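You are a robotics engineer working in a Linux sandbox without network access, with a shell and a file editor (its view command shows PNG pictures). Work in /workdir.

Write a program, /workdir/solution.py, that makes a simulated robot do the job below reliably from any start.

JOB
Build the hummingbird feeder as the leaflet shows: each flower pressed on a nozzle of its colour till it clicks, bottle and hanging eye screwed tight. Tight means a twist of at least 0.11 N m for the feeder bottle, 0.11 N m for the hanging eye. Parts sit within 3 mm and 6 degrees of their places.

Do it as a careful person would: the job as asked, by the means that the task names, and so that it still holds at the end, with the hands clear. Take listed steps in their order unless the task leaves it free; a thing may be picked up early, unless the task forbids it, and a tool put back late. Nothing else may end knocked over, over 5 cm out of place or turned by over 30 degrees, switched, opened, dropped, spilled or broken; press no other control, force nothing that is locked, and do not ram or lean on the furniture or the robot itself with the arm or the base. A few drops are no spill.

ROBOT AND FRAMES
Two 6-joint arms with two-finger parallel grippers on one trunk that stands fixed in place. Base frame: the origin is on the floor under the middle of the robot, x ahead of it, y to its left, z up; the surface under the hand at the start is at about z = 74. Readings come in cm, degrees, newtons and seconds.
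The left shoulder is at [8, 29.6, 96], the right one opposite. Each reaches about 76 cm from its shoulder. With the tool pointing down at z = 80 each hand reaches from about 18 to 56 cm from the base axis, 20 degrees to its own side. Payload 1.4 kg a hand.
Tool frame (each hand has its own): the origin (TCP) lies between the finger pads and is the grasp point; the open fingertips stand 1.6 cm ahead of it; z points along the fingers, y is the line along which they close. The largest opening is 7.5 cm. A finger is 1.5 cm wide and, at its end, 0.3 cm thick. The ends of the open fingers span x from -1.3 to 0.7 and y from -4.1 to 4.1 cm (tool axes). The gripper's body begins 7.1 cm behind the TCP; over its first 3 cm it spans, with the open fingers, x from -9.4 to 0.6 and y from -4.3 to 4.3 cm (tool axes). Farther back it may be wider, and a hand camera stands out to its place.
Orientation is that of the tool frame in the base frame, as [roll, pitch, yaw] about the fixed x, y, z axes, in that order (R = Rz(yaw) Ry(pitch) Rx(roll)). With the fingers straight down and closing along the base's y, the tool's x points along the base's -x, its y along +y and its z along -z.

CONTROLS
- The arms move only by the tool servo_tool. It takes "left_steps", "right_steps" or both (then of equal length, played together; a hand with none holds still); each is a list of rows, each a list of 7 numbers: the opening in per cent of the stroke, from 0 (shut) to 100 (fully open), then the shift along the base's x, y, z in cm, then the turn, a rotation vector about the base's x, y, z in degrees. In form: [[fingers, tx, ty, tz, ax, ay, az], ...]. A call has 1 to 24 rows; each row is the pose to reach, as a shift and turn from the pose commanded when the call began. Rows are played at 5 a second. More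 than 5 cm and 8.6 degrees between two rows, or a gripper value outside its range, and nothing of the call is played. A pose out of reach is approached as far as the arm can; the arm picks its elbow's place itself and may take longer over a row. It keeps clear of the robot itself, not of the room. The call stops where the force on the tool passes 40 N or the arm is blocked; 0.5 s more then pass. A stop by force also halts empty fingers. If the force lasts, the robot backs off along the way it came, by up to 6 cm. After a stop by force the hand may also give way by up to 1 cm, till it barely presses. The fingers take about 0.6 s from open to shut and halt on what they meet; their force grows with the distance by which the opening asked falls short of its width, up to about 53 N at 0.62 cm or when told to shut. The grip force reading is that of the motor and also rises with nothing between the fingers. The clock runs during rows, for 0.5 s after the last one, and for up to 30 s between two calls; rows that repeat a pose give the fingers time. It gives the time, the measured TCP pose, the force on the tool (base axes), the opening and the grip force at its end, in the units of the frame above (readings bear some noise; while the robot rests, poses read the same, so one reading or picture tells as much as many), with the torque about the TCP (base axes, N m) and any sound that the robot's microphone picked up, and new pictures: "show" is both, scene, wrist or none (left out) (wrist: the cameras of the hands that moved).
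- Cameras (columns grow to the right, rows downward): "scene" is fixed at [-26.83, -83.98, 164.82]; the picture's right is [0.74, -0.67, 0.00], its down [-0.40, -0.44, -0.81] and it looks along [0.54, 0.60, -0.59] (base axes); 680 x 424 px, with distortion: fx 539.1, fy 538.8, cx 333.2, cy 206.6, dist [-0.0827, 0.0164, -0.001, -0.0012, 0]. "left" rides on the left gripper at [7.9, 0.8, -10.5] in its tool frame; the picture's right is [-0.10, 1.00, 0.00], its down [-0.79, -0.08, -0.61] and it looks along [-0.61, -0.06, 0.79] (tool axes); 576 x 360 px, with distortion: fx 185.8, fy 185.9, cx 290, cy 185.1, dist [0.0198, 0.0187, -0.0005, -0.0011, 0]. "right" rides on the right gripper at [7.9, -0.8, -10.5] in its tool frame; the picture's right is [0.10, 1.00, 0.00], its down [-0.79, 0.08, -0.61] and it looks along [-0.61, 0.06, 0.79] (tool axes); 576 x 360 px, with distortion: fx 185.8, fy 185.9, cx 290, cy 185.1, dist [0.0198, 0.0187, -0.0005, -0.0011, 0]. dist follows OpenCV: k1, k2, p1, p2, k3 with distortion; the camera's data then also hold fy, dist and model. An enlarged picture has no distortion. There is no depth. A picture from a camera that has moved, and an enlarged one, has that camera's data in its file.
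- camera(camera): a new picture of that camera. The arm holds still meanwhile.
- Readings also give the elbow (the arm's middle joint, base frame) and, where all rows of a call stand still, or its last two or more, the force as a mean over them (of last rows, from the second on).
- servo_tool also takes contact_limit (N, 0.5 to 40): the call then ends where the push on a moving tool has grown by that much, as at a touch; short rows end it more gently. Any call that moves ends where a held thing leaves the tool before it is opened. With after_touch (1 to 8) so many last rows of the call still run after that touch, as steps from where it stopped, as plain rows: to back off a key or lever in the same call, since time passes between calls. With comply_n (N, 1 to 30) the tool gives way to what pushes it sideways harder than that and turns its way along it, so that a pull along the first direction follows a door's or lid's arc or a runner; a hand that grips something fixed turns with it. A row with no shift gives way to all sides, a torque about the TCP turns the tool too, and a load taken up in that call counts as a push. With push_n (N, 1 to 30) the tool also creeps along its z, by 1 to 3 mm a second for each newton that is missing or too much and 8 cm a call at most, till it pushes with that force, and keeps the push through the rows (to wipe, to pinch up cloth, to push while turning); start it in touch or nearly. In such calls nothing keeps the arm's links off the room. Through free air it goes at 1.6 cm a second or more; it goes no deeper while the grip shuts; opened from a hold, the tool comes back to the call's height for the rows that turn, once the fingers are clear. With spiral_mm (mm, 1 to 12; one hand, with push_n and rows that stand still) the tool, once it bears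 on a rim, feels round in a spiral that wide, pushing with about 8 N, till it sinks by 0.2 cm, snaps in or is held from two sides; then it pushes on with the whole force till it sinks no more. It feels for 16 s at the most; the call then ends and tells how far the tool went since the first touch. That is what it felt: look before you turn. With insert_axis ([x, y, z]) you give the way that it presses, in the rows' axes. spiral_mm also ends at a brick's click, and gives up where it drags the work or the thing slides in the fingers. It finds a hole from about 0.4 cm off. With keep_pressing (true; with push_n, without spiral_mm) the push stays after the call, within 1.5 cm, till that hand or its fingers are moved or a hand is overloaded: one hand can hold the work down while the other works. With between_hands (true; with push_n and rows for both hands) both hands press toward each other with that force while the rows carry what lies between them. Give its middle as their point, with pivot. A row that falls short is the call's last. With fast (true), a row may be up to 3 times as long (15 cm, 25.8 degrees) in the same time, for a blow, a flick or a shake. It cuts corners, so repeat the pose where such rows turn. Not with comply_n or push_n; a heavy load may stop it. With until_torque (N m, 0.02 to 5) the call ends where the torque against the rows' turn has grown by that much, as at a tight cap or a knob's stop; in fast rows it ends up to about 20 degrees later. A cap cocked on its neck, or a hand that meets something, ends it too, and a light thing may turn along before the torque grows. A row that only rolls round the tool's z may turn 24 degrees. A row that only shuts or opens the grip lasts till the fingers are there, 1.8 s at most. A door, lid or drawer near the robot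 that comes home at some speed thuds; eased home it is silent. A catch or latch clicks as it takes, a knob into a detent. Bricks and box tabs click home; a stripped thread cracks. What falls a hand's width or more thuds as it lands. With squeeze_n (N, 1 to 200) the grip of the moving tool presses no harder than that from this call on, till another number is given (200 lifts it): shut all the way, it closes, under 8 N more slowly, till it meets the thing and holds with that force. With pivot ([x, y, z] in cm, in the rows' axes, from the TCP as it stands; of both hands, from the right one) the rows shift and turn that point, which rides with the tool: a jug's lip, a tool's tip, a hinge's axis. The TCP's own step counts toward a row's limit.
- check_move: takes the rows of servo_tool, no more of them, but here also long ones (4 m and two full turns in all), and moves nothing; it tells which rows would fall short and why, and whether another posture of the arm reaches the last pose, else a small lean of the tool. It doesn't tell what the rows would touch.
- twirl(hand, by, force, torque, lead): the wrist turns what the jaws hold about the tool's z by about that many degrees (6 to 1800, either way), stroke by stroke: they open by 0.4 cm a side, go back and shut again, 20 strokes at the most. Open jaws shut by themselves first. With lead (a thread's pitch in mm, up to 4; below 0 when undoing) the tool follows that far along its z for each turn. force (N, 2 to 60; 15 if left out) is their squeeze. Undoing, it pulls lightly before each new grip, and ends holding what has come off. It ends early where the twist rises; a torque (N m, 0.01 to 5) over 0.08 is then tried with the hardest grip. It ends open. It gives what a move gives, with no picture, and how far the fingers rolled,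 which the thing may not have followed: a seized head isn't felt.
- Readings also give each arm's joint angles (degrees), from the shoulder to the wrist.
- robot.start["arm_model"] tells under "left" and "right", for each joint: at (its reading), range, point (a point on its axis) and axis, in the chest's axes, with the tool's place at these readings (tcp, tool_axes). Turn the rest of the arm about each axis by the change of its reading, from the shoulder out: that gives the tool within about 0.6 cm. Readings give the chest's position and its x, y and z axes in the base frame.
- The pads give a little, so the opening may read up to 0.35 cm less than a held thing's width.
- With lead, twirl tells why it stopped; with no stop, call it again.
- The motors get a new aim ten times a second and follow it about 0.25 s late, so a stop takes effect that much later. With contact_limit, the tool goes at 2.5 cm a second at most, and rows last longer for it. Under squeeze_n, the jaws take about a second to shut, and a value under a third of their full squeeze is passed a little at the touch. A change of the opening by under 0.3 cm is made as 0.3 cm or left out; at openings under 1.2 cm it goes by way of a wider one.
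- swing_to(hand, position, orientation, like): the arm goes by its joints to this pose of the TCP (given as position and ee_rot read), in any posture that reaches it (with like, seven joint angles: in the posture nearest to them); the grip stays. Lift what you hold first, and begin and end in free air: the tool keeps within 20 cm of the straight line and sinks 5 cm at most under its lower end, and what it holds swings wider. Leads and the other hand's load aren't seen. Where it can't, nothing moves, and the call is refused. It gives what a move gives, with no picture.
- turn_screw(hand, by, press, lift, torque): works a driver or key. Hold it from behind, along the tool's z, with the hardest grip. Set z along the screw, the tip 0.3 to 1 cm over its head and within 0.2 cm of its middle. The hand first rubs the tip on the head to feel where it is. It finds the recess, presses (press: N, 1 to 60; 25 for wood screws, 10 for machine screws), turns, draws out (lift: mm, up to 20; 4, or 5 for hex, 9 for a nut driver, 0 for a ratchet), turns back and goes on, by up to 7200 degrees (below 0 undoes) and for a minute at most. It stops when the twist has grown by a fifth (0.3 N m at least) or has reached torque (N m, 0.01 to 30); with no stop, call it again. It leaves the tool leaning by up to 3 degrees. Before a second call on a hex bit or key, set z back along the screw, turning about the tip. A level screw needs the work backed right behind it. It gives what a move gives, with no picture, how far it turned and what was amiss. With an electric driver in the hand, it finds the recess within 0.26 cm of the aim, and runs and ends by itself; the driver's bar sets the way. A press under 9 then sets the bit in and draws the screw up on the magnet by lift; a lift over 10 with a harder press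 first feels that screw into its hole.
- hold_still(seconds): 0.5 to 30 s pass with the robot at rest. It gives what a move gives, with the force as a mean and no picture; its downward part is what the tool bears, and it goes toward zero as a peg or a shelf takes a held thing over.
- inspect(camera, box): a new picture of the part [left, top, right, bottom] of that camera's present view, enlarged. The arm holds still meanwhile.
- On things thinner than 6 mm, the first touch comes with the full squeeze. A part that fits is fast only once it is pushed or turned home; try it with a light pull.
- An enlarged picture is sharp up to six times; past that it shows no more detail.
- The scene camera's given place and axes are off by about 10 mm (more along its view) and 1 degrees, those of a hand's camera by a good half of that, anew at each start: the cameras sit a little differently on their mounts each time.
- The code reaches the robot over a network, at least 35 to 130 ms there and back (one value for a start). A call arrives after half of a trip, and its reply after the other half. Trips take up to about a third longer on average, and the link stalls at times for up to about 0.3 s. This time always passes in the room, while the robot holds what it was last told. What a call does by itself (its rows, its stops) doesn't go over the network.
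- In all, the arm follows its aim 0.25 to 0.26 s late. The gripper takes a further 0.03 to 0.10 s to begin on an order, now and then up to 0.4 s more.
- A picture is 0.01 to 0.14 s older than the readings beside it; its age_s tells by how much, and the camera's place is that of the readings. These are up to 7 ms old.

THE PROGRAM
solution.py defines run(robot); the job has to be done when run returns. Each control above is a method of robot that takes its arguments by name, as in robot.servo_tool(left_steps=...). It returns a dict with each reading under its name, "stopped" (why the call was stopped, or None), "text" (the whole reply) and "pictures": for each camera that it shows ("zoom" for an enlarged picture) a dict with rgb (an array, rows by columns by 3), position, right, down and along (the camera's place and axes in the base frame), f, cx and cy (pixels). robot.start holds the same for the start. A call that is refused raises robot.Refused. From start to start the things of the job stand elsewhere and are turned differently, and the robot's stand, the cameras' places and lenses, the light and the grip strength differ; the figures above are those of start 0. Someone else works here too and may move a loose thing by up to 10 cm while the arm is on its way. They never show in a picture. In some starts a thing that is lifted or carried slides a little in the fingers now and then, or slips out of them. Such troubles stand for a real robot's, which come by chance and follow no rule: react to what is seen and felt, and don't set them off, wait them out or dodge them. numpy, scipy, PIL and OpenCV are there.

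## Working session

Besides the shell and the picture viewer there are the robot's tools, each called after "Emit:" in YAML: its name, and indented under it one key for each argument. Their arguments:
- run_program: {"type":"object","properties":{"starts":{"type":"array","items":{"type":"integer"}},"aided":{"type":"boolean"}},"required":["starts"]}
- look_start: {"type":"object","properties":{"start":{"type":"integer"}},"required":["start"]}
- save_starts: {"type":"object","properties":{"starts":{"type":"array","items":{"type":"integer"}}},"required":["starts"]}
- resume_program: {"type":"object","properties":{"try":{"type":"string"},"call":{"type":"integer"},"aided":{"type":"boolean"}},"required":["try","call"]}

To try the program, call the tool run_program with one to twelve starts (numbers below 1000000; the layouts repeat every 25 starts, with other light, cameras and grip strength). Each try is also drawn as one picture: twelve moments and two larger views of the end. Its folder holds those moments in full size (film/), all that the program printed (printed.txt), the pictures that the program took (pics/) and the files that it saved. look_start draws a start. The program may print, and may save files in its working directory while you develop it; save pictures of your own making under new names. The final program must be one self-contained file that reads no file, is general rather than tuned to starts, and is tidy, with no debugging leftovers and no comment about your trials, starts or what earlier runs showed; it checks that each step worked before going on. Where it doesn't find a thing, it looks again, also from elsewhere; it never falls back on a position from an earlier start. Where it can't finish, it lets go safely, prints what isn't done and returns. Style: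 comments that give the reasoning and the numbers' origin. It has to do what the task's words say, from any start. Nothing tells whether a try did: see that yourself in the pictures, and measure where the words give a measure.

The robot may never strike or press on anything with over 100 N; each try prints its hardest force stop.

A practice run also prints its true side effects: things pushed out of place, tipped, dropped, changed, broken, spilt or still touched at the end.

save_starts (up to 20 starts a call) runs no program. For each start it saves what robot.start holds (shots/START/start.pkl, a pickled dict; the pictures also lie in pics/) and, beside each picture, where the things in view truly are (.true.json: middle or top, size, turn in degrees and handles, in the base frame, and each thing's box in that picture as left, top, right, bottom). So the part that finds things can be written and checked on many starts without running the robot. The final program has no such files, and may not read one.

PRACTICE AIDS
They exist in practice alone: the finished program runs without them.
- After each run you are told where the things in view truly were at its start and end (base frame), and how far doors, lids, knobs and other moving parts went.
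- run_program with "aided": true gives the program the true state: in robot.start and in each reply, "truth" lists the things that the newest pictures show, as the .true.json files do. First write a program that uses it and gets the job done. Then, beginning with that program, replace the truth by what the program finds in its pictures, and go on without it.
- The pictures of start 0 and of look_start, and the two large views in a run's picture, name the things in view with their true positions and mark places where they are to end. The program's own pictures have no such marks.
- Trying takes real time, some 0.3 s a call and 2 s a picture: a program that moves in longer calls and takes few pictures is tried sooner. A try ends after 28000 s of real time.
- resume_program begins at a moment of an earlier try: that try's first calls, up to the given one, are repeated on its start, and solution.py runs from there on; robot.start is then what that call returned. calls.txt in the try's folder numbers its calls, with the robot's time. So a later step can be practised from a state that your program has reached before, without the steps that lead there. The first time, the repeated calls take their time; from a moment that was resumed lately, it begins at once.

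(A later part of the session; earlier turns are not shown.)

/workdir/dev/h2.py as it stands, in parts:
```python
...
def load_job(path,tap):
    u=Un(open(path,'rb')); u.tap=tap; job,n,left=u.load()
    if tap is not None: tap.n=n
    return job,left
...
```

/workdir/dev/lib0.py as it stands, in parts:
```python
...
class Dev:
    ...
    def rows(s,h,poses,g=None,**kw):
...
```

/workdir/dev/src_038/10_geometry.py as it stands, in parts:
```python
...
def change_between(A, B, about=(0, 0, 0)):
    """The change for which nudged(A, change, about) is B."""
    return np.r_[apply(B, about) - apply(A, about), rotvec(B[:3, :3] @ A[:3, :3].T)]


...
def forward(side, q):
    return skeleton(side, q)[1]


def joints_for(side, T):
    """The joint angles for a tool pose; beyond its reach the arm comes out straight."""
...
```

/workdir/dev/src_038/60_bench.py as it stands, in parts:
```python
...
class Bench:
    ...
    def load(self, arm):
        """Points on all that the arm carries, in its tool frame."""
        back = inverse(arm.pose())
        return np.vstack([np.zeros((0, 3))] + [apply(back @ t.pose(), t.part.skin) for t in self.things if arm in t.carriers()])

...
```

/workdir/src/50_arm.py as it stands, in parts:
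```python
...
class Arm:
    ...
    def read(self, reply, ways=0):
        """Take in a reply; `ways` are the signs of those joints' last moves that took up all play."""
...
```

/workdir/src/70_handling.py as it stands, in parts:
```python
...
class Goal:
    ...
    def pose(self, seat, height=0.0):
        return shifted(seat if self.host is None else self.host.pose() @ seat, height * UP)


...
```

```bash
cd /workdir; sed -n '/\[364\] carry/,/\[405\] recover/p' runs/038_start125/log.txt | cut -c1-260 | grep -v "stops so far.: .[0-9].*}$"; grep -n "JOINT_LOW\|JOINT_HIGH" src/10_geometry.py; sed -n '/^def skeleton/,$p' src/10_geometry.py
```

```text
  [364] carry right  q[ 13  55  73  69 -42  64] tilt46 slid[-0.06 -0.02 -0.05  0.51 -1.21  0.51]
      fit[365] right bottle n153 q0.88 s0.1 d[-0.    0.01  0.01  0.11  0.09 -0.  ] sd[0.07 0.15 0.17] -> [0.01 0.01 0.03]
      fit[366] right hood n36 q0.68 s0.9 d[-0.25 -0.    0.02  0.1   0.15  0.07] sd[0.28 0.22 0.22] -> [0.12 0.08 0.21]
      fit[366] right ant cup n128 q0.86 s1.1 d[-0.06  0.06  0.2  -0.2   0.27 -0.19] sd[0.17 0.12 0.24] -> [0.07 0.03 0.12]
   [367] r n7 at[ 45.89 -35.77  84.2 ] off[ 0.22 -0.33  0.84] F[1.1, -0.8, 0.9] T[-0.03, 0.06, 0.03] g5.5  
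   [368] r n7 at[ 46.08 -35.63  82.89] off[-0.11 -0.13  0.41] F[-6.4, -1.8, 1.3] T[0.06, 0.03, 0.0] g5.5  
   [369] r n2 at[ 46.09 -35.58  82.87] off[-0.01 -0.28  0.62] F[-4.3, -3.3, 1.1] T[0.01, -0.05, 0.01] g5.5  
   [370] r n3 at[ 46.1  -35.58  82.87] off[-0.   -0.27  0.62] F[-4.6, -2.3, 1.6] T[-0.01, -0.02, 0.03] g6.7  
   [371] r n5 at[ 46.32 -34.43  86.31] off[-0.14 -0.52 -0.42] F[-0.8, -0.7, -2.7] T[-0.03, -0.03, 0.04] g6.7  
      fit[372] right bottle n151 q0.91 s2.2 d[ 0.05 -0.06 -0.24  0.21 -0.68  0.06] sd[0.47 0.39 0.16] -> [0.01 0.02 0.04]
  [372] set_down right   
  [372] pick right bottle slant-10 tilt10 at[ 46 -36  84]
   [373] r n12 at[ 49.56 -36.03  92.29] off[ 2.98 -0.16 -0.96] F[-5.4, 0.0, -4.7] T[-0.11, -0.82, 0.04] g7.1  
   [374] r n12 at[ 46.41 -34.26  87.26] off[-0.38 -0.11  1.33] F[-4.2, -2.0, 0.8] T[0.07, -0.01, -0.02] g7.1  
bottle: the right hand did not get where it should
  [374] recover 
      fit[375] right hood n48 q0.72 s0.6 d[-0.03  0.08  0.03  0.09  0.04  0.02] sd[0.18 0.16 0.18] -> [0.07 0.06 0.17]
      fit[375] right bottle n61 q0.80 s0.7 d[ 0.06 -0.03 -0.07  0.03  0.    0.05] sd[0.13 0.12 0.15] -> [0.03 0.04 0.11]
      fit[375] right ant cup n118 q0.85 s0.8 d[ 0.    0.02  0.12 -0.09  0.14 -0.04] sd[0.12 0.1  0.15] -> [0.06 0.04 0.11]
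      fit[375] right dish n113 q0.52 s0.3 d[-0.02  0.    0.04 -0.04 -0.11  0.  ] sd[10.   10.    0.16] -> [0.09 0.05 0.12]
  [375] pick right bottle slant-10 tilt10 at[ 46 -36  84]
   [376] servo_tool None {'right hand out of reach, approached as far as the arm can': 'row 11 (row 11: joint 4 at its end (1 is at the shoulder); short by 1.2 cm and 6.0 degrees)'}
   [376] r n12 at[ 47.66 -35.9   91.56] off[ 1.56 -0.   -1.78] F[-1.1, -0.3, -4.6] T[-0.07, -0.67, 0.07] g7.1  
      fit[377] right basin n193 q0.71 s1.5 d[ 0.24  0.13  0.11 -0.11 -0.07 -0.26] sd[0.22 0.21 0.23] -> [0.02 0.11 0.11]
      fit[377] right cover n85 q0.53 s1.6 d[ 0.05 -0.08 -0.05  0.01  0.06 -0.1 ] sd[0.08 0.14 0.13] -> [0.04 0.12 0.12]
      fit[377] right hood n112 q0.96 s1.0 d[ 0.04 -0.09  0.08 -0.01  0.08  0.02] sd[0.08 0.12 0.13] -> [0.02 0.07 0.11]
      fit[377] right bottle n63 q0.82 s2.3 d[ 0.16 -0.16  0.03  0.04  0.06  0.14] sd[0.11 0.1  0.14] -> [0.04 0.04 0.11]
      fit[377] right ant cup n60 q0.73 s0.3 d[-0.01 -0.    0.03 -0.    0.02 -0.01] sd[0.08 0.08 0.14] -> [0.03 0.02 0.13]
      fit[377] right yellow flower n58 q0.60 s1.7 d[ 0.04 -0.07 -0.08  0.05  0.04 -0.09] sd[0.07 0.11 0.11] -> [0.04 0.1  0.09]
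      fit[377] right white flower n89 q0.64 s0.8 d[ 0.02 -0.05 -0.01  0.16  0.12 -0.01] sd[0.06 0.12 0.11] -> [0.03 0.11 0.09]
      fit[377] right yellow flower n0 q0.00 s0.0 d[0. 0. 0. 0. 0. 0.] sd[0.06 0.13 0.11] -> 0
      fit[377] right hanging eye n0 q0.00 s0.0 d[0. 0. 0. 0. 0. 0.] sd[0.08 0.12 0.14] -> 0
   [378] r n3 at[ 45.99 -36.05  88.5 ] off[-0.49  0.16  1.34] F[-1.3, -0.6, 1.1] T[-0.03, -0.3, 0.01] g7.1  
      fit[379] right bottle n151 q0.89 s2.2 d[ 0.16  0.   -0.18 -0.02  0.2   0.02] sd[0.1  0.1  0.12] -> [0.02 0.01 0.05]
   [380] r n8 at[ 46.07 -35.93  87.78] off[-0.55  0.65  0.78] F[-8.9, -1.0, -1.3] T[0.02, -0.35, -0.02] g7.1  
   [381] r n8 at[ 46.36 -35.95  87.6 ] off[-0.31  0.6   0.58] F[-8.9, 0.9, -1.7] T[0.0, -0.36, -0.05] g7.1  
      fit[382] right bottle n146 q0.86 s1.5 d[ 0.11 -0.03 -0.05 -0.1   0.16  0.01] sd[0.09 0.09 0.11] -> [0.02 0.01 0.05]
   [383] r n10 at[ 46.46 -35.85  87.77] off[-0.23  0.72  0.73] F[1.9, -0.1, 0.0] T[-0.02, -0.29, -0.06] g7.1  
   [384] r n8 at[ 46.26 -35.97  87.64] off[-0.43  0.61  0.57] F[-6.7, 1.6, -1.1] T[0.05, -0.36, -0.04] g7.1  
   [385] r n9 at[ 44.92 -36.    84.51] off[-1.5   0.67  0.91] F[3.2, -0.4, 0.3] T[0.09, 0.05, -0.04] g7.1  
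bottle: the fingers met something beside the bottle
  [385] recover 
   [386] r n2 at[ 43.08 -35.89  85.16] off[-1.27  0.5   0.91] F[4.3, -1.2, 1.1] T[0.06, -0.01, 0.03] g7.12  
   [387] r n3 at[ 42.81 -35.89  85.21] off[-1.56  0.5   0.94] F[-5.9, 0.2, -0.5] T[0.03, -0.02, 0.04] g7.5  
   [388] servo_tool None {'right hand out of reach, approached as far as the arm can': 'row 2 (row 2: joint 4 at its end (1 is at the shoulder); short by 0.5 cm and 1.0 degrees)'}
   [388] r n6 at[ 45.54 -36.16  85.41] off[-0.33  0.25 -3.23] F[-12.3, 1.3, -3.3] T[-0.02, -0.79, -0.04] g7.5  
      fit[389] right basin n172 q0.74 s0.6 d[-0.04 -0.01  0.08 -0.03  0.16  0.02] sd[0.19 0.18 0.21] -> [0.02 0.11 0.1 ]
      fit[389] right hood n99 q0.90 s0.6 d[-0.   -0.07  0.03  0.05  0.08 -0.02] sd[0.08 0.12 0.11] -> [0.03 0.08 0.09]
      fit[389] right bottle n71 q0.12 s1.2 d[ 0.05 -0.09  0.03  0.11  0.09  0.04] sd[0.09 0.09 0.11] -> [0.07 0.05 0.1 ]
      fit[389] right ant cup n127 q0.73 s1.3 d[ 0.03 -0.    0.16 -0.12  0.13  0.02] sd[0.09 0.08 0.13] -> [0.03 0.01 0.09]
      fit[389] right yellow flower n43 q0.54 s1.9 d[ 0.05 -0.04 -0.1   0.02  0.04 -0.05] sd[0.06 0.11 0.09] -> [0.04 0.1  0.08]
      fit[389] right white flower n53 q0.54 s1.6 d[ 0.06 -0.03 -0.08 -0.02  0.06 -0.07] sd[0.06 0.12 0.09] -> [0.04 0.12 0.07]
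      fit[389] right hanging eye n0 q0.00 s0.0 d[0. 0. 0. 0. 0. 0.] sd[0.08 0.12 0.12] -> 0
      fit[389] right bottle n73 q0.62 s0.6 d[-0.08 -0.06 -0.05  0.09 -0.04 -0.01] sd[10.  10.   0.1] -> [0.04 0.03 0.07]
  [389] pick right bottle slant-10 tilt10 at[ 46 -37  84]
   [390] servo_tool None {'right hand out of reach, approached as far as the arm can': 'row 1 (row 1: joint 4 at its end (1 is at the shoulder); short by 1.0 cm and 1.0 degrees)'}
   [390] r n4 at[ 45.65 -36.2   85.68] off[-0.17 -0.29 -8.23] F[8.7, -0.3, -2.3] T[-0.04, -0.71, -0.04] g7.1  
   [391] r n2 at[ 45.13 -36.06  85.21] off[-0.6  -0.37  0.66] F[-4.6, 0.3, -0.6] T[0.03, -0.5, 0.07] g7.1  
bottle: the right hand did not get where it should
  [391] recover 
      fit[392] right basin n192 q0.68 s1.0 d[ 0.12  0.03 -0.07 -0.17 -0.03 -0.13] sd[0.14 0.15 0.16] -> [0.02 0.09 0.09]
      fit[392] right cover n85 q0.72 s2.4 d[ 0.04 -0.12 -0.09  0.09 -0.02 -0.03] sd[0.07 0.13 0.11] -> [0.03 0.11 0.09]
      fit[392] right hood n94 q0.92 s1.0 d[ 0.01  0.02  0.07  0.1  -0.01  0.04] sd[0.06 0.1  0.1 ] -> [0.03 0.07 0.09]
      fit[392] right bottle n72 q0.84 s3.7 d[ 0.29  0.17 -0.03  0.06 -0.24  0.17] sd[0.09 0.09 0.1 ] -> [0.04 0.03 0.07]
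      fit[392] right ant cup n145 q0.72 s2.3 d[-0.05 -0.04  0.2  -0.13  0.14 -0.08] sd[0.07 0.06 0.1 ] -> [0.03 0.01 0.08]
      fit[392] right yellow flower n55 q0.76 s1.2 d[ 0.03 -0.04 -0.05  0.1  -0.02  0.03] sd[0.06 0.1  0.08] -> [0.04 0.1  0.07]
      fit[392] right white flower n71 q0.70 s0.9 d[ 0.04 -0.02 -0.02  0.2   0.05  0.  ] sd[0.05 0.11 0.08] -> [0.03 0.11 0.07]
      fit[392] right hanging eye n0 q0.00 s0.0 d[0. 0. 0. 0. 0. 0.] sd[0.08 0.11 0.11] -> 0
  [392] pick right bottle slant-10 tilt10 at[ 46 -36  84]
   [393] servo_tool None {'right hand out of reach, approached as far as the arm can': 'row 4 (row 4: joint 4 at its end (1 is at the shoulder); short by 1.8 cm and 6.0 degrees)'}
   [393] r n7 at[ 45.95 -36.7   88.33] off[ 0.06  0.28 -5.42] F[5.6, -0.1, -0.3] T[-0.11, -0.68, 0.03] g7.1  
   [394] r n5 at[ 44.37 -34.32  84.82] off[-0.93  1.    0.41] F[1.5, -0.2, 0.7] T[0.01, -0.37, 0.0] g7.1  
bottle: the right hand did not get where it should
  [394] recover 
      fit[395] right basin n206 q0.67 s0.8 d[ 0.04 -0.03  0.12 -0.02  0.02 -0.04] sd[0.17 0.17 0.19] -> [0.02 0.07 0.08]
      fit[395] right cover n127 q0.61 s2.0 d[ 0.04 -0.13 -0.06  0.05 -0.04 -0.03] sd[0.07 0.12 0.11] -> [0.04 0.1  0.08]
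      fit[395] right hood n79 q0.94 s0.9 d[ 0.01  0.04  0.04  0.06 -0.02  0.06] sd[0.07 0.1  0.1 ] -> [0.03 0.07 0.09]
      fit[395] right bottle n62 q0.10 s0.4 d[-0.01  0.02 -0.02 -0.   -0.01 -0.01] sd[0.09 0.08 0.11] -> [0.07 0.05 0.09]
      fit[395] right ant cup n149 q0.76 s1.9 d[ 0.04  0.03  0.2  -0.21  0.15  0.03] sd[0.09 0.07 0.12] -> [0.03 0.02 0.08]
      fit[395] right white flower n0 q0.00 s0.0 d[0. 0. 0. 0. 0. 0.] sd[0.07 0.11 0.09] -> 0
      fit[395] right yellow flower n81 q0.73 s0.9 d[ 0.02 -0.04 -0.02  0.19  0.05  0.  ] sd[0.06 0.1  0.08] -> [0.04 0.09 0.07]
      fit[395] right white flower n88 q0.66 s0.8 d[ 0.03 -0.03 -0.    0.23  0.11 -0.01] sd[0.05 0.11 0.08] -> [0.03 0.1  0.07]
      fit[395] right yellow flower n0 q0.00 s0.0 d[0. 0. 0. 0. 0. 0.] sd[0.06 0.12 0.09] -> 0
      fit[395] right hanging eye n0 q0.00 s0.0 d[0. 0. 0. 0. 0. 0.] sd[0.08 0.11 0.12] -> 0
  [395] pick right bottle slant-0 tilt0 at[ 46 -36  84]
   [396] r n8 at[ 43.18 -35.49  93.44] off[-2.65  1.58 -0.18] F[7.8, -0.8, 1.2] T[-0.05, 0.05, 0.06] g7.1  
   [397] r n8 at[ 44.53 -34.06  85.86] off[-0.38 -0.4   2.08] F[-8.0, -2.5, 5.7] T[-0.11, -0.54, -0.12] g7.12  
bottle: the right hand did not get where it should
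  [397] recover 
      fit[398] right basin n168 q0.79 s1.3 d[ 0.06  0.13  0.18  0.31  0.05 -0.11] sd[0.18 0.17 0.2 ] -> [0.02 0.08 0.09]
      fit[398] right cover n114 q0.72 s2.1 d[ 0.06 -0.13 -0.05  0.12  0.   -0.  ] sd[0.07 0.12 0.11] -> [0.03 0.09 0.08]
      fit[398] right hood n75 q0.94 s0.9 d[ 0.    0.06  0.03  0.04 -0.02  0.05] sd[0.07 0.1  0.11] -> [0.03 0.07 0.1 ]
      fit[398] right bottle n64 q0.07 s0.2 d[ 0.01  0.   -0.01 -0.01  0.01  0.01] sd[0.09 0.08 0.11] -> [0.08 0.05 0.1 ]
      fit[398] right ant cup n141 q0.81 s1.8 d[ 0.06  0.11  0.01 -0.03  0.04  0.07] sd[0.09 0.07 0.13] -> [0.03 0.02 0.09]
      fit[398] right white flower n0 q0.00 s0.0 d[0. 0. 0. 0. 0. 0.] sd[0.07 0.1  0.09] -> 0
      fit[398] right yellow flower n81 q0.72 s0.6 d[ 0.01 -0.04  0.    0.16  0.08 -0.01] sd[0.06 0.09 0.09] -> [0.04 0.09 0.07]
      fit[398] right white flower n86 q0.76 s0.7 d[ 0.02 -0.03  0.01  0.24  0.14 -0.02] sd[0.05 0.1  0.09] -> [0.03 0.1  0.07]
      fit[398] right yellow flower n0 q0.00 s0.0 d[0. 0. 0. 0. 0. 0.] sd[0.06 0.11 0.09] -> 0
      fit[398] right hanging eye n0 q0.00 s0.0 d[0. 0. 0. 0. 0. 0.] sd[0.08 0.11 0.12] -> 0
  [398] pick right bottle slant-10 tilt10 at[ 46 -36  84]
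   [399] servo_tool None {'right hand out of reach, approached as far as the arm can': 'row 4 (row 4: joint 4 at its end (1 is at the shoulder); short by 2.0 cm and 1.0 degrees)'}
   [399] r n5 at[ 46.53 -35.15  90.26] off[ 0.85  1.47 -3.34] F[0.5, -0.4, -3.9] T[-0.08, -0.77, -0.05] g7.1  
   [400] r n3 at[ 43.94 -33.04  85.87] off[-0.85  0.56  0.79] F[0.6, -0.1, 1.5] T[0.07, -0.22, 0.0] g7.1  
bottle: the right hand did not get where it should
  [400] recover 
      fit[401] right basin n230 q0.71 s0.6 d[ 0.03 -0.03  0.03 -0.15  0.02 -0.03] sd[0.16 0.16 0.18] -> [0.02 0.06 0.06]
      fit[401] right cover n148 q0.66 s1.9 d[ 0.03 -0.16  0.    0.05  0.06 -0.05] sd[0.07 0.12 0.1 ] -> [0.03 0.09 0.08]
      fit[401] right hood n99 q0.97 s0.4 d[0.   0.   0.03 0.   0.   0.02] sd[0.07 0.09 0.1 ] -> [0.03 0.06 0.09]
      fit[401] right bottle n56 q0.12 s0.5 d[ 0.   -0.03  0.01  0.05  0.   -0.  ] sd[0.09 0.08 0.11] -> [0.07 0.04 0.1 ]
      fit[401] right ant cup n142 q0.69 s1.3 d[ 0.02  0.01  0.15 -0.17  0.11  0.01] sd[0.08 0.07 0.12] -> [0.03 0.02 0.09]
      fit[401] right white flower n35 q0.71 s1.0 d[-0.01 -0.04 -0.04  0.17  0.1  -0.01] sd[0.07 0.1  0.09] -> [0.05 0.09 0.08]
      fit[401] right yellow flower n83 q0.81 s0.6 d[ 0.02 -0.03  0.01  0.17  0.06  0.01] sd[0.05 0.09 0.08] -> [0.03 0.09 0.07]
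      fit[401] right white flower n88 q0.84 s0.7 d[ 0.02 -0.03  0.01  0.21  0.08 -0.01] sd[0.05 0.1  0.08] -> [0.03 0.1  0.07]
      fit[401] right yellow flower n46 q0.78 s0.3 d[ 0.01 -0.   -0.01  0.    0.   -0.01] sd[0.05 0.11 0.09] -> [0.04 0.11 0.07]
      fit[401] right hanging eye n0 q0.00 s0.0 d[0. 0. 0. 0. 0. 0.] sd[0.08 0.1  0.12] -> 0
  [401] pick right bottle slant-10 tilt10 at[ 46 -36  84]
   [402] r n6 at[ 44.51 -35.43  93.28] off[-2.03  0.82 -0.28] F[-0.4, 0.0, 0.0] T[-0.02, -0.01, -0.03] g7.1  
      fit[403] right basin n118 q0.73 s0.5 d[ 0.05 -0.02 -0.08 -0.1  -0.16 -0.01] sd[0.2  0.2  0.21] -> [0.08 0.11 0.13]
      fit[403] right cover n85 q0.52 s0.7 d[-0.01 -0.07 -0.01 -0.01 -0.02  0.09] sd[0.1  0.14 0.14] -> [0.08 0.13 0.12]
      fit[403] right hood n69 q0.98 s0.9 d[ 0.07 -0.06  0.03  0.01 -0.01 -0.01] sd[0.09 0.12 0.14] -> [0.05 0.09 0.12]
      fit[403] right bottle n58 q0.10 s0.3 d[ 0.02  0.01  0.01 -0.04  0.03  0.02] sd[0.1  0.1  0.13] -> [0.07 0.08 0.13]
      fit[403] right ant cup n120 q0.80 s0.9 d[ 0.06 -0.05  0.09 -0.04  0.02  0.06] sd[0.1  0.08 0.15] -> [0.04 0.02 0.12]
      fit[403] right white flower n87 q0.66 s0.5 d[-0.03 -0.02  0.    0.12  0.08 -0.01] sd[0.09 0.12 0.13] -> [0.07 0.11 0.1 ]
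      fit[403] right yellow flower n87 q0.73 s0.4 d[ 0.02 -0.01 -0.01  0.03  0.    0.01] sd[0.08 0.11 0.12] -> [0.05 0.11 0.1 ]
      fit[403] right yellow flower n82 q0.67 s0.5 d[-0.02 -0.02  0.02  0.1   0.05  0.  ] sd[0.09 0.13 0.12] -> [0.07 0.12 0.1 ]
      fit[403] right white flower n0 q0.00 s0.0 d[0. 0. 0. 0. 0. 0.] sd[0.07 0.12 0.11] -> 0
      fit[403] right white flower n75 q0.77 s0.3 d[ 0.01  0.    0.02  0.13  0.04 -0.  ] sd[0.08 0.13 0.12] -> [0.06 0.13 0.1 ]
      fit[403] right yellow flower n0 q0.00 s0.0 d[0. 0. 0. 0. 0. 0.] sd[0.07 0.13 0.11] -> 0
      fit[403] right hanging eye n52 q0.77 s0.5 d[ 0.    0.03  0.05 -0.01 -0.08  0.06] sd[0.08 0.13 0.15] -> [0.07 0.11 0.12]
      fit[404] right bottle n177 q0.03 s0.4 d[ 0.01  0.02  0.01 -0.06  0.03  0.01] sd[0.07 0.07 0.11] -> [0.04 0.04 0.1 ]
      fit[405] right bottle n58 q0.10 s0.4 d[ 0.01  0.02  0.02 -0.07  0.02  0.01] sd[0.08 0.08 0.12] -> [0.06 0.06 0.11]
bottle: the bottle is not where it was
  [405] recover 
119:JOINT_LOW = np.array([-110, -88, STRAIGHT_ELBOW + 14, -88, -88, -118])
120:JOINT_HIGH = np.array([110, 118, 175, 88, 88, 118])
163:    return (np.minimum(q - JOINT_LOW, JOINT_HIGH - q) * [1, 1, 0.5, 1, 1, 1]).min()
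def skeleton(side, q):
    """The places of shoulder, elbow and both wrist joints, and the tool's pose."""
    R = rz(q[0])
    shoulder = arm_foot(side) + 2 * R[:, 0]
    elbow = shoulder + R @ ry(q[1]) @ UP * UPPER_ARM
    pitch = elbow + R @ ry(q[1] + q[2] - 90) @ FOREARM
    R = R @ ry(q[1] + q[2] + q[3] - 180)
    wrist = pitch - WRIST_LINK * R[:, 2]
    R = R @ rx(q[4]) @ rz(q[5]) @ DOWN
    return np.array([shoulder, elbow, pitch, wrist]), pose(wrist + R @ WRIST_TO_TCP, R)


def forward(side, q):
    return skeleton(side, q)[1]


def joints_for(side, T):
    """The joint angles for a tool pose; beyond its reach the arm comes out straight."""
    wrist = apply(T, -WRIST_TO_TCP) - arm_foot(side)
    yaw = heading(wrist)
    M = rz(-yaw) @ T[:3, :3] @ DOWN
    lean, roll = np.arctan2(M[0, 2], M[2, 2]), np.arctan2(M[1, 0], M[1, 1])
    out = np.hypot(wrist[0], wrist[1]) - 2 + WRIST_LINK * np.sin(lean)
    up = wrist[2] + WRIST_LINK * np.cos(lean)
    fore = length(FOREARM)
    bend = np.arccos(np.clip((out ** 2 + up ** 2 - UPPER_ARM ** 2 - fore ** 2) / (2 * UPPER_ARM * fore), -1, 1))
    shoulder = np.arctan2(out, up) - np.arctan2(fore * np.sin(bend), UPPER_ARM + fore * np.cos(bend))
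    shoulder, bend, lean, aside, roll = np.degrees([shoulder, bend, lean, np.arcsin(np.clip(-M[1, 2], -1, 1)), roll])
    elbow = bend + STRAIGHT_ELBOW
    return np.array([yaw, shoulder, elbow, lean + 180 - shoulder - elbow, aside, roll])


def leeway(q):
    """How far the joint nearest to an end of its range is from that end; the elbow counts half."""
    return (np.minimum(q - JOINT_LOW, JOINT_HIGH - q) * [1, 1, 0.5, 1, 1, 1]).min()


def hand_axes(azimuth, tilt=0):
    """Tool axes with the fingers closing level, tilted from straight down towards `azimuth`.

    The hand's camera is on the side opposite to `azimuth`, so a positive tilt lowers it.
    """
    return rz(azimuth) @ ry(-tilt) @ DOWN
```

```bash
cd /workdir; python3 -c "
import pickle,numpy as np
np.set_printoptions(precision=1,suppress=True,linewidth=200)
L=pickle.load(open('runs/038_start125/lags.pkl','rb'))
for l in L:
    if 370<=l[0]<=403: print(l[0],l[1],'q',l[2],'cmd',l[3],'aim',l[4],l[7],l[8])
"; python3 -c "
import pickle
s=pickle.load(open('/workdir/shots/0/start.pkl','rb')); 
for j in s['arm_model']['right']['joints'] if 'joints' in s['arm_model']['right'] else s['arm_model']['right']: print(j)
"
```

```text
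370 right q [ 13.1  57.3  74.4  65.8 -43.   63.6] cmd [ 13.4  58.1  74.2  65.3 -42.6  63.3] aim [ 13.1  57.1  74.6  65.6 -43.1  63.7] x let_go
371 right q [ 14.6  55.   70.4  73.4 -42.7  61.4] cmd [ 15.   54.1  70.2  73.4 -41.8  61.2] aim [ 14.7  55.   70.6  73.  -42.3  61.6] None slide
373 right q [-3.1 50.7 44.2 80.7 -5.2 28.2] cmd [-3.4 49.6 44.8 87.5 -4.6 27.7] aim [-3.  50.4 45.2 87.2 -5.2 28.1] None travel
374 right q [ 14.9  54.4  70.   74.4 -43.6  60.1] cmd [ 14.9  55.6  70.5  71.8 -43.3  61.9] aim [ 14.6  55.   70.4  73.4 -42.7  61.4] 0 travel
376 right q [-1.3 49.6 49.3 81.4 -9.  31.2] cmd [-3.3 48.8 46.3 87.3 -4.9 27.7] aim [-3.  49.6 46.3 86.1 -5.3 28.1] None travel
378 right q [-3.5 52.3 51.9 81.1 -5.3 29. ] cmd [-3.9 54.1 51.6 79.5 -4.9 27.8] aim [-3.4 53.3 51.5 80.3 -5.4 28.4] None travel
380 right q [-3.1 53.9 51.3 81.  -5.6 29. ] cmd [-3.9 54.9 51.  79.3 -5.9 29. ] aim [-3.4 53.8 50.9 80.4 -5.4 28.4] None settle
381 right q [-3.3 54.4 50.6 80.7 -5.4 28.3] cmd [-3.9 54.7 51.2 79.  -5.8 28.7] aim [-3.4 53.7 51.2 80.3 -5.4 28.4] None settle
383 right q [-3.2 54.4 50.1 80.8 -5.2 28.3] cmd [-3.9 55.  50.7 79.3 -5.9 28.7] aim [-3.3 54.  50.7 80.5 -5.5 28.4] None settle
384 right q [-3.3 54.4 50.6 80.8 -5.3 28.4] cmd [-3.9 54.8 50.9 79.2 -5.9 28.7] aim [-3.3 53.9 50.9 80.4 -5.5 28.4] None settle
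385 right q [-3.5 54.9 57.8 75.9 -5.4 28.4] cmd [-4.  55.2 58.4 71.2 -6.  28.8] aim [-3.5 54.3 58.3 72.5 -5.5 28.5] 0 slide
386 right q [-3.5 54.9 58.3 80.3 -5.5 28.3] cmd [-4.  55.8 57.7 77.1 -5.9 28.1] aim [-3.5 54.9 57.8 75.9 -5.4 28.4] 0 relax
387 right q [-3.5 54.9 58.5 80.8 -5.6 28.3] cmd [-4.  55.8 57.7 77.1 -5.9 28.1] aim [-3.5 54.9 57.8 75.9 -5.4 28.4] x free_hands
388 right q [-3.5 57.5 51.3 80.8 -5.8 28. ] cmd [-3.8 58.2 42.4 88.6 -5.8 27.9] aim [-3.3 59.1 42.5 87.5 -5.4 28.2] None slide
390 right q [-3.5 57.1 51.1 81.1 -5.8 29.2] cmd [-2.  48.9 46.3 88.5 -7.1 36.2] aim [-2.4 49.8 46.5 87.5 -6.7 35.9] None travel
391 right q [-3.5 57.4 52.1 81.  -5.9 27.6] cmd [-2.8 58.4 51.5 79.8 -6.2 27.5] aim [-3.5 57.5 51.3 80.8 -5.8 28. ] 0 travel
393 right q [-7.3 53.5 49.9 81.3 -1.9 14.4] cmd [-10.1  49.7  43.5  87.4   0.1  -2. ] aim [-9.4 50.6 43.7 86.5 -0.4 -1.6] None travel
394 right q [ 0.1 57.5 54.3 81.3 -8.3 27.7] cmd [-1.9 58.4 52.4 80.2 -6.5 28.8] aim [-3.5 57.4 52.1 81.  -5.9 27.6] 0 travel
396 right q [-8.8 41.2 59.  81.8  0.  -1. ] cmd [-10.3  40.3  59.   75.1  -0.7  -3. ] aim [-9.  41.3 58.6 75.8 -1.2 -2. ] None travel
397 right q [  2.   55.9  55.1  81.3 -12.   27.5] cmd [ 1.3 58.6 54.2 79.7 -8.4 28.8] aim [ 0.1 57.5 54.3 81.3 -8.3 27.7] 0 travel
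399 right q [-0.2 50.3 51.7 81.7 -8.5 34.4] cmd [-3.  49.  46.1 88.7 -6.2 36.5] aim [-2.2 50.  46.2 87.3 -6.3 35.8] None travel
400 right q [  2.9  55.4  56.3  81.7 -10.4  26.8] cmd [  2.8  56.9  55.2  80.1 -12.2  26.9] aim [  2.   55.9  55.1  81.3 -12.   27.5] 0 travel
402 right q [  2.4  40.1  63.4  81.5 -11.   61.2] cmd [ 0.8 39.7 62.3 77.3 -9.6 62.7] aim [ 1.4 40.7 62.2 78.4 -9.9 62.1] None travel
at
range
point
axis
slides
tcp
tool_axes
```

```bash
cd /workdir; python3 -c "
import pickle,numpy as np,glob
np.set_printoptions(precision=1,suppress=True,linewidth=200)
for f in sorted(glob.glob('runs/038_*/lags.pkl')):
    L=pickle.load(open(f,'rb'))
    Q=np.array([l[2] for l in L]); C=np.array([l[3] for l in L])
    bad=[l for l in L if np.abs(l[2]-l[3]).max()>4 and l[7] is None]
    print(f[9:17],'max q4',Q[:,3].max().round(1),'n bad',len(bad))
    for l in bad[:12]: print('    ',l[0],l[1],'q',l[2],'d',l[2]-l[3],l[8])
"
```

```text
start125 max q4 85.0 n bad 9
     169 left q [ 23.7  68.4  29.4  78.8 -11.9  97.3] d [-0.6  2.  -5.6  3.   0.9 -0.4] travel
     373 right q [-3.1 50.7 44.2 80.7 -5.2 28.2] d [ 0.3  1.1 -0.5 -6.8 -0.6  0.4] travel
     376 right q [-1.3 49.6 49.3 81.4 -9.  31.2] d [ 2.   0.8  3.  -5.9 -4.2  3.4] travel
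     388 right q [-3.5 57.5 51.3 80.8 -5.8 28. ] d [ 0.3 -0.8  8.9 -7.8  0.1  0.1] slide
     390 right q [-3.5 57.1 51.1 81.1 -5.8 29.2] d [-1.5  8.2  4.7 -7.4  1.3 -7. ] travel
     393 right q [-7.3 53.5 49.9 81.3 -1.9 14.4] d [ 2.8  3.8  6.4 -6.2 -2.  16.4] travel
     396 right q [-8.8 41.2 59.  81.8  0.  -1. ] d [1.5 0.9 0.  6.7 0.8 2. ] travel
     399 right q [-0.2 50.3 51.7 81.7 -8.5 34.4] d [ 2.8  1.4  5.6 -6.9 -2.3 -2.1] travel
     402 right q [  2.4  40.1  63.4  81.5 -11.   61.2] d [ 1.7  0.4  1.1  4.2 -1.4 -1.5] travel
start126 max q4 87.8 n bad 0
start127 max q4 81.4 n bad 0
start128 max q4 86.5 n bad 0
start129 max q4 87.1 n bad 6
     377 right q [-6.3 30.6 90.1 65.9 -2.6  0.5] d [-0.  -2.5 -1.9  4.3  1.4 -0. ] settle
     378 right q [-6.  30.5 90.4 65.7 -2.9  0.2] d [ 0.2 -2.7 -1.8  4.4  1.1 -0.3] settle
     379 right q [-5.8 30.6 90.3 65.6 -3.1  0.1] d [ 0.3 -2.6 -2.   4.6  1.  -0.3] settle
     380 right q [-5.8 30.8 90.2 65.6 -3.2  0. ] d [ 0.3 -2.5 -2.2  4.7  0.9 -0.4] settle
     385 right q [-6.3 30.5 90.7 63.5 -3.5  0.2] d [-0.3  2.6  4.2 -6.2 -0.8  0.5] slide
     391 right q [  4.1  27.4  88.6  71.5 -11.2  49.8] d [-0.6  1.5  3.6 -4.3 -0.3 -0. ] travel
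start131 max q4 89.0 n bad 14
     268 left q [-65.   76.6  20.7  84.6  -1.1 -42.6] d [ 0.2 -0.8 -4.  -1.2  1.  -0.3] settle
     269 left q [-65.   76.5  20.7  84.4  -1.2 -42.7] d [ 0.2  0.1 -4.1 -0.4  1.  -0.3] settle
     275 left q [-64.7  73.8  20.7  83.8  -2.  -42.4] d [ 0.5  1.4 -4.5  3.1  0.2 -0.4] settle
     289 left q [-63.   76.9  24.3  84.9  -1.4 -34.1] d [ 0.1 -4.2 -0.5 -2.9  1.1  0.2] settle
     290 left q [-63.   76.4  25.6  85.6  -1.4 -34.8] d [ 0.2 -4.8  0.9 -2.2  1.2 -0.3] settle
     291 left q [-63.   76.3  25.9  85.   -1.  -34.9] d [ 0.1 -4.9  1.1 -2.7  1.7 -0.4] settle
     295 left q [-61.6  77.   24.1  84.8  -2.3 -29.3] d [-0.5 -4.5 -0.7 -3.1  0.4 -0. ] settle
     296 left q [-61.   76.7  25.1  85.   -1.7 -29.4] d [-0.2 -4.8  0.3 -2.9  0.9 -0.1] settle
     297 left q [-60.8  76.4  25.7  84.7  -1.6 -29.4] d [ 0.  -5.   0.9 -3.1  0.9 -0. ] settle
     298 left q [-60.8  76.7  25.1  85.3  -1.4 -29.6] d [ 0.1 -4.7  0.3 -2.5  1.1 -0.2] settle
     309 left q [-56.7  77.2  24.3  84.6  -1.9 -22.2] d [-0.5 -4.4 -0.5 -3.1  0.1 -0.2] settle
     310 left q [-56.2  76.4  26.8  85.4  -1.6 -22.4] d [-0.2 -5.2  2.  -2.3  0.2 -0.4] settle
start132 max q4 87.8 n bad 0
start133 max q4 87.7 n bad 0
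start134 max q4 87.1 n bad 0
start135 max q4 87.3 n bad 0
start136 max q4 87.3 n bad 6
     302 right q [ 7.  61.3 37.4 79.6 -0.1  3.2] d [-0.1 -0.1 -0.9 -6.6 -0.  -0.7] travel
     304 right q [10.8 58.3 42.1 80.9 -8.8 -2.6] d [-0.5 -3.1  2.8 -5.4  0.8  0.2] travel
     306 right q [10.4 63.6 43.1 80.5 -9.8 -2.3] d [ 0.4 -0.6 -3.5  4.6  0.3 -0.6] travel
     308 right q [10.4 63.5 44.5 80.6 -9.7 -2.2] d [ 0.3 -1.7 -0.7  4.5  0.4 -0.6] settle
     309 right q [10.4 63.8 44.4 80.4 -9.5 -2.1] d [ 0.3 -1.1 -1.1  4.4  0.5 -0.5] settle
     327 right q [ 21.7  26.7 146.8 -62.  -58.  -22.5] d [-0.3 -3.2  0.5  6.   0.8 -2.7] travel
```

```bash
cd /workdir; cat dev/off2.py; cat > /tmp/a.py <<'EOF'
exec(open('/workdir/dev/off2.py').read())
import glob
for f in sorted(glob.glob('runs/038_*/')):
    L=pickle.load(open(f+'lags.pkl','rb'))
    cps=sorted(glob.glob(f+'cp_*.pkl'),key=os.path.getmtime)
    job,_=load_job(cps[-1],None)
    for arm in job.arms:
        Q=np.array([l[2] for l in L if l[1]==arm.side]); C=np.array([l[3] for l in L if l[1]==arm.side])
        print(f[9:17],arm.side[0],'maxq4 %.1f maxcmd %.1f'%(Q[:,3].max(),C[:,3].max()),'minq3 %.1f'%Q[:,2].min(),'err',job.beliefs.x[arm.own][:6].round(1),'sd',np.sqrt(np.diag(job.beliefs.P))[arm.own][:6].round(1),'q5',Q[:,4].min().round(),Q[:,4].max().round(),'q6',Q[:,5].min().round(),Q[:,5].max().round())
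EOF
python3 /tmp/a.py; python3 -c "
import pickle
s=pickle.load(open('/workdir/shots/0/start.pkl','rb')); print(s['arm_model']['right']['range'], s['arm_model']['right']['at'])"; sed -n 108,122p src/10_geometry.py
```

```text
import json,glob,pickle
exec(open('/workdir/solution.py').read())
from PIL import Image
def pic(run,n):
    calls=[int(l.split()[0]) for l in open(f'/workdir/runs/{run}/calls.txt') if l.split()[-1] in('inspect','camera')]
    fs=[f for f in sorted(glob.glob(f'/workdir/runs/{run}/pics/*.png'),key=lambda f:int(f.split('/')[-1].split('_')[0])) if '/000_' not in f]
    f=fs[calls.index(n)-len(calls)]; d=json.load(open(f[:-4]+'.json')); d['rgb']=np.array(Image.open(f).convert('RGB')); return d
def state(run,cp,n):
    job,_=load_job(f'/workdir/runs/{run}/cp_{cp}.pkl',None)
    lags=pickle.load(open(f'/workdir/runs/{run}/lags.pkl','rb')); shots=pickle.load(open(f'/workdir/runs/{run}/shots.pkl','rb'))
    for a in job.arms:
        l=[k for k in lags if k[0]<=n and k[1]==a.side]
        if l: a.q=l[-1][2]
    return job,[s for s in shots if s['n']==n]
start125 l maxq4 85.0 maxcmd 85.4 minq3 29.4 err [-1.6  0.3  1.1  0.2  3.2  2.7] sd [0.9 0.4 0.3 0.2 0.1 0.5] q5 -43.0 3.0 q6 -91.0 110.0
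start125 r maxq4 84.3 maxcmd 88.7 minq3 44.2 err [-1.6  0.3  1.3  3.2  1.  -2.9] sd [0.9 0.4 0.3 0.2 0.1 0.5] q5 -44.0 51.0 q6 -105.0 109.0
start126 l maxq4 82.9 maxcmd 83.2 minq3 30.9 err [-0.3 -0.2  0.8 -1.1  0.7 -4.5] sd [0.9 0.5 0.3 0.2 0.2 0.5] q5 -5.0 8.0 q6 -41.0 74.0
start126 r maxq4 87.8 maxcmd 87.8 minq3 40.1 err [ 0.2  0.5  0.7  0.2 -0.9 -3.6] sd [0.9 0.3 0.3 0.2 0.1 0.5] q5 -17.0 78.0 q6 -105.0 109.0
start127 l maxq4 81.4 maxcmd 80.6 minq3 29.9 err [-0.4 -0.   0.5  2.2  0.6 -2.8] sd [1.  0.7 0.6 0.5 0.3 0.5] q5 -18.0 22.0 q6 -96.0 99.0
start127 r maxq4 78.3 maxcmd 78.3 minq3 63.6 err [ 0.6  0.1  0.8  4.4 -2.8  2.1] sd [1.  0.8 0.7 0.7 0.5 0.6] q5 -1.0 4.0 q6 -5.0 1.0
start128 l maxq4 86.5 maxcmd 86.5 minq3 30.8 err [-0.6  0.1 -0.2 -0.1 -0.3 -0.2] sd [0.9 0.5 0.3 0.2 0.1 0.5] q5 -28.0 20.0 q6 -113.0 87.0
start128 r maxq4 80.2 maxcmd 80.0 minq3 34.4 err [-0.8  1.  -0.2  4.5  0.6 -1.1] sd [0.9 0.5 0.3 0.2 0.1 0.5] q5 -5.0 35.0 q6 -105.0 105.0
start129 l maxq4 82.0 maxcmd 82.0 minq3 31.1 err [0.3 0.5 0.5 0.5 0.1 2.6] sd [0.9 0.5 0.4 0.3 0.2 0.5] q5 -12.0 6.0 q6 -52.0 10.0
start129 r maxq4 87.1 maxcmd 85.6 minq3 28.6 err [-0.2 -1.8  1.7 -0.3  2.7 -1.2] sd [0.9 0.4 0.3 0.2 0.1 0.5] q5 -40.0 33.0 q6 -105.0 108.0
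start131 l maxq4 85.6 maxcmd 87.9 minq3 13.8 err [-0.3  0.4  0.1  2.1  1.3 -1.1] sd [0.9 0.5 0.3 0.2 0.1 0.5] q5 -12.0 5.0 q6 -101.0 108.0
start131 r maxq4 89.0 maxcmd 88.3 minq3 45.9 err [ 0.2  0.4  0.6 -0.7 -0.2 -1.6] sd [0.9 0.5 0.4 0.2 0.1 0.5] q5 -17.0 37.0 q6 -105.0 106.0
start132 l maxq4 80.7 maxcmd 80.1 minq3 32.9 err [ 0.5  0.5  1.   0.3 -0.9 -1.4] sd [0.9 0.5 0.4 0.2 0.1 0.5] q5 -16.0 3.0 q6 -108.0 112.0
start132 r maxq4 87.8 maxcmd 88.4 minq3 38.2 err [ 0.1 -0.   0.3 -1.5  0.8 -4.1] sd [0.9 0.3 0.3 0.2 0.1 0.5] q5 -27.0 54.0 q6 -106.0 110.0
start133 l maxq4 80.4 maxcmd 80.8 minq3 37.0 err [-0.2 -0.6 -0.2  2.1  0.   0. ] sd [0.9 0.5 0.3 0.2 0.1 0.5] q5 -11.0 9.0 q6 -21.0 109.0
start133 r maxq4 87.7 maxcmd 88.1 minq3 42.5 err [ 0.2  0.5  0.5 -0.7 -1.  -3.7] sd [0.9 0.4 0.3 0.2 0.1 0.5] q5 -10.0 58.0 q6 -106.0 109.0
start134 l maxq4 87.0 maxcmd 87.6 minq3 32.2 err [ 1.1  0.9  0.3  1.6 -2.6 -0.7] sd [0.9 0.5 0.3 0.2 0.1 0.5] q5 -8.0 14.0 q6 -96.0 95.0
start134 r maxq4 87.1 maxcmd 87.7 minq3 35.7 err [ 0.1 -1.3  1.4 -3.5  1.   1.8] sd [0.9 0.3 0.3 0.2 0.1 0.5] q5 -32.0 29.0 q6 -105.0 109.0
start135 l maxq4 80.0 maxcmd 80.3 minq3 36.5 err [-0.1 -0.2  1.1  0.9 -0.1 -0. ] sd [0.9 0.4 0.3 0.2 0.1 0.5] q5 -58.0 10.0 q6 -115.0 83.0
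start135 r maxq4 87.3 maxcmd 87.7 minq3 53.0 err [-0.2 -0.8  0.5 -0.3  1.2  1.3] sd [0.9 0.5 0.4 0.2 0.1 0.5] q5 -18.0 2.0 q6 -106.0 108.0
start136 l maxq4 87.3 maxcmd 87.2 minq3 34.1 err [-0.6  0.6 -0.6 -0.9  0.6  0.3] sd [0.9 0.5 0.3 0.2 0.1 0.5] q5 -32.0 5.0 q6 -31.0 111.0
start136 r maxq4 84.9 maxcmd 86.3 minq3 33.0 err [-0.7 -0.3  0.9  3.7 -0.1 -0.3] sd [0.9 0.4 0.3 0.2 0.1 0.5] q5 -64.0 10.0 q6 -105.0 114.0
[[-148.0, 173.0], [-88.0, 118.0], [0.0, 0.0], [2.0, 175.0], [-88.0, 88.0], [2.0, 178.0], [-118.0, 118.0]] [46.89, 22.3, 0.0, 80.27, 76.89, 89.38, 46.61]


# -------------------------------------------------------------- kinematics
# Link lengths and joint ranges are those of robot.start["arm_model"]. The six joints are
# counted as yaw, shoulder, elbow, wrist pitch, wrist side and roll.

SIDE = {'left': 1, 'right': -1}
UPPER_ARM, FOREARM, WRIST_LINK = 26.4, np.array([24.5, 0, 6.0]), 7.4
WRIST_TO_TCP = np.array([4.4, 0, 16.63])
STRAIGHT_ELBOW = np.degrees(np.arctan2(FOREARM[2], FOREARM[0]))
# Near straight, the elbow gains almost no reach and has to move far for every millimetre.
JOINT_LOW = np.array([-110, -88, STRAIGHT_ELBOW + 14, -88, -88, -118])
JOINT_HIGH = np.array([110, 118, 175, 88, 88, 118])
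DOWN = np.diag([-1.0, 1.0, -1.0])
```

```bash
cd /workdir; cat > /tmp/a.py <<'EOF'
import pickle,numpy as np,glob
np.set_printoptions(precision=1,suppress=True,linewidth=200)
for run,side in (('038_start125','right'),('038_start136','right'),('038_start131','left')):
    L=pickle.load(open(f'runs/{run}/lags.pkl','rb')); print(run)
    last=None
    for l in L:
        if l[1]==side and l[7] is None and (l[3][3]>80.5 or l[2][3]>80) and not (373<=l[0]<=403 and '125' in run):
            key=tuple((l[2][[1,2,3]]/2).round())
            if key!=last: print('  ',l[0],'q',l[2],'d4 %.1f'%(l[2]-l[3])[3],'lean %.0f'%(l[2][1:4].sum()-180),l[8])
            last=key
EOF
python3 /tmp/a.py | head -90
```

```text
038_start125
   602 q [ 36.6  17.5  76.9  81.   -0.2 -43.2] d4 0.8 lean -5 travel
   680 q [ 12.1  27.1  95.3  84.3  49.4 -49.7] d4 -0.6 lean 27 slide
   685 q [ 41.5  20.4  71.9  83.4   0.2 -12.4] d4 0.4 lean -4 travel
   687 q [ 42.2  20.2  72.1  82.9  -0.7 -13.6] d4 0.1 lean -5 settle
038_start136
   302 q [ 7.  61.3 37.4 79.6 -0.1  3.2] d4 -6.6 lean -2 travel
   304 q [10.8 58.3 42.1 80.9 -8.8 -2.6] d4 -5.4 lean 1 travel
   306 q [10.4 63.6 43.1 80.5 -9.8 -2.3] d4 4.6 lean 7 travel
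   324 q [10.1 63.  46.  80.9 -9.6 -1.6] d4 0.4 lean 10 slide
   644 q [ 73.9  26.1  95.1  82.1 -50.   56.8] d4 -0.7 lean 23 slide
   650 q [41.  22.9 68.4 84.9  0.8 -4.9] d4 0.9 lean -4 travel
038_start131
   28 q [26.3 26.4 72.5 80.  -0.7 -0. ] d4 0.2 lean -1 travel
   77 q [-63.6  65.9  40.3  80.1   4.5 -39.4] d4 1.1 lean 6 settle
   241 q [-65.1  72.4  26.3  80.5  -2.1 -42.9] d4 1.0 lean -1 settle
   255 q [-64.7  73.8  23.6  82.6  -2.1 -43.5] d4 0.8 lean -0 settle
   256 q [-64.8  73.1  25.5  81.   -2.2 -43.3] d4 -0.1 lean -0 settle
   260 q [-64.7  75.2  25.2  84.1  -1.9 -42.8] d4 0.0 lean 5 settle
   261 q [-64.9  75.3  24.8  83.1  -1.7 -43.1] d4 0.2 lean 3 settle
   262 q [-64.9  74.3  24.1  82.6  -1.9 -43.1] d4 0.4 lean 1 settle
   263 q [-64.9  73.8  25.6  81.3  -2.  -43. ] d4 -0.5 lean 1 settle
   267 q [-65.   76.   22.2  84.5  -1.2 -42.3] d4 -2.5 lean 3 settle
   268 q [-65.   76.6  20.7  84.6  -1.1 -42.6] d4 -1.2 lean 2 settle
   270 q [-65.   74.7  24.4  83.1  -1.7 -42.7] d4 -1.2 lean 2 settle
   274 q [-64.7  74.   24.4  81.7  -2.3 -42.4] d4 0.8 lean 0 settle
   275 q [-64.7  73.8  20.7  83.8  -2.  -42.4] d4 3.1 lean -2 settle
   276 q [-64.8  73.5  22.5  82.6  -1.8 -42.6] d4 2.2 lean -1 settle
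   277 q [-64.9  76.5  23.6  84.9  -0.8 -42. ] d4 -3.0 lean 5 settle
   284 q [-65.3  73.   28.4  82.1  -0.8 -42.1] d4 1.3 lean 3 slide
   288 q [-63.   76.4  25.2  85.1  -2.  -35.2] d4 -2.8 lean 7 settle
   289 q [-63.   76.9  24.3  84.9  -1.4 -34.1] d4 -2.9 lean 6 settle
   290 q [-63.   76.4  25.6  85.6  -1.4 -34.8] d4 -2.2 lean 8 settle
   295 q [-61.6  77.   24.1  84.8  -2.3 -29.3] d4 -3.1 lean 6 settle
   296 q [-61.   76.7  25.1  85.   -1.7 -29.4] d4 -2.9 lean 7 settle
   298 q [-60.8  76.7  25.1  85.3  -1.4 -29.6] d4 -2.5 lean 7 settle
   302 q [-57.8  76.6  25.1  84.7  -1.8 -26.6] d4 0.7 lean 6 settle
   309 q [-56.7  77.2  24.3  84.6  -1.9 -22.2] d4 -3.1 lean 6 settle
   310 q [-56.2  76.4  26.8  85.4  -1.6 -22.4] d4 -2.3 lean 9 settle
   316 q [-52.6  77.4  23.3  84.   -2.3 -18. ] d4 2.4 lean 5 settle
   317 q [-52.8  76.6  25.1  84.   -2.1 -17.8] d4 2.6 lean 6 settle
   318 q [-52.8  77.5  23.1  84.2  -2.1 -17.5] d4 2.9 lean 5 settle
   319 q [-52.9  75.1  28.   82.6  -1.9 -17.5] d4 1.4 lean 6 settle
   521 q [-46.8  46.9  48.5  82.6  -2.3  18.2] d4 -1.4 lean -2 slide
```

```bash
cd /workdir; cat > dev/n6.py <<'EOF'
def experiment(robot):
    side='right'
    def show(r):
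        turn=Rotation.from_euler('xyz',r[side+'_ee_rot'],degrees=True).as_matrix()
        print('J',r[side+'_joint angles'],'ik',joints_for(side,pose(r[side+'_position'],turn)),r[side+'_torque'],r[side+'_force'],[k+str(v)[:90] for k,v in r.items() if 'reach' in k])
        return joints_for(side,pose(r[side+'_position'],turn))
    q=show(robot.start); cmd=forward(side,q)
    for target in([-3,50,45,70,0,0],[-3,50,45,88,0,0],[-3,50,45,75,0,0],[-3,30,65,75,0,0],[-3,30,65,88,0,0],[-3,30,65,75,0,0],[-3,15,80,75,0,0],[-3,15,80,88,0,0],[-3,15,80,75,0,0],[-3,40,70,75,0,0],[-3,40,70,88,0,0],[-3,40,70,75,0,0],[-3,55,30,75,0,0],[-3,55,30,88,0,0]):
        a=joints_for(side,cmd); rows=[[100,*change_between(cmd,forward(side,k)).tolist()] for k in np.linspace(a,target,14)[1:]]
        r=robot.servo_tool(right_steps=rows+rows[-1:]*2); cmd=forward(side,np.array(target,float)); print(target,end=' '); show(r)
EOF
dev/mk n6.py
```

```text
(no output)
```

Emit:
run_program:
  starts: [125]
  aided: true

```text
start 125: the program ran to its end; ended at 51 s after 14 calls; force stops 0; side effects: none; picture: runs/046_start125/film.png
truly, at the start (base frame, cm): feeder basin middle [38.7, 4.9, 76.7], turned 156.0 degrees; feeder cover middle [63.3, 15.6, 74.9], turned -13.0 degrees; rain hood middle [45.3, -20.0, 75.7], turned -130.0 degrees; ant cup middle [36.1, -39.9, 75.0], turned -93.0 degrees; yellow feeder flower middle [45.0, 56.8, 75.0], turned -57.0 degrees; white feeder flower middle [45.2, 45.6, 75.0], turned -168.0 degrees; yellow feeder flower middle [38.6, 47.5, 75.0], turned 39.0 degrees; white feeder flower middle [44.3, 38.8, 75.0], turned -29.0 degrees; yellow feeder flower middle [58.6, 44.0, 75.0], turned 159.0 degrees; white feeder flower middle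 [76.9, 33.6, 75.0], turned -88.0 degrees; feeder bottle middle [64.3, -22.4, 76.8], turned 136.0 degrees; hanging eye middle [59.1, -10.8, 74.9], turned -77.0 degrees
truly, at the end (base frame, cm): feeder basin middle [38.7, 4.9, 76.7], turned 156.0 degrees; feeder cover middle [63.3, 15.6, 74.9], turned -13.0 degrees; rain hood middle [45.3, -20.0, 75.7], turned -130.0 degrees; ant cup middle [36.1, -39.9, 75.0], turned -93.0 degrees; yellow feeder flower middle [45.0, 56.8, 75.0], turned -57.0 degrees; white feeder flower middle [45.2, 45.6, 75.0], turned -168.0 degrees; yellow feeder flower middle [38.6, 47.5, 75.0], turned 39.0 degrees; white feeder flower middle [44.3, 38.8, 75.0], turned -29.0 degrees; yellow feeder flower middle [58.6, 44.0, 75.0], turned 159.0 degrees; white feeder flower middle [76.9, 33.6, 75.0], turned -88.0 degrees; feeder bottle middle [64.3, -22.4, 76.8], turned 136.0 degrees; hanging eye middle [59.1, -10.8, 74.9], turned -77.0 degrees; table football ball middle [64.2, -39.2, 76.3], turned 98.0 degrees; small wooden dish middle [64.6, -39.5, 75.4], turned -71.0 degrees; ball of twine middle [89.0, -46.0, 77.5], turned -90.0 degrees
[-3, 55, 30, 88, 0, 0] J [-3.0, 55.0, 0.0, 31.6, 76.2, 90.0, 0.0] ik [-2.99 55.14 31.34 76.33 -0.   -0.01] [-0.04, -1.27, 0.0] [-8.1, 0.7, -8.5] []
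stat {} real 49
```

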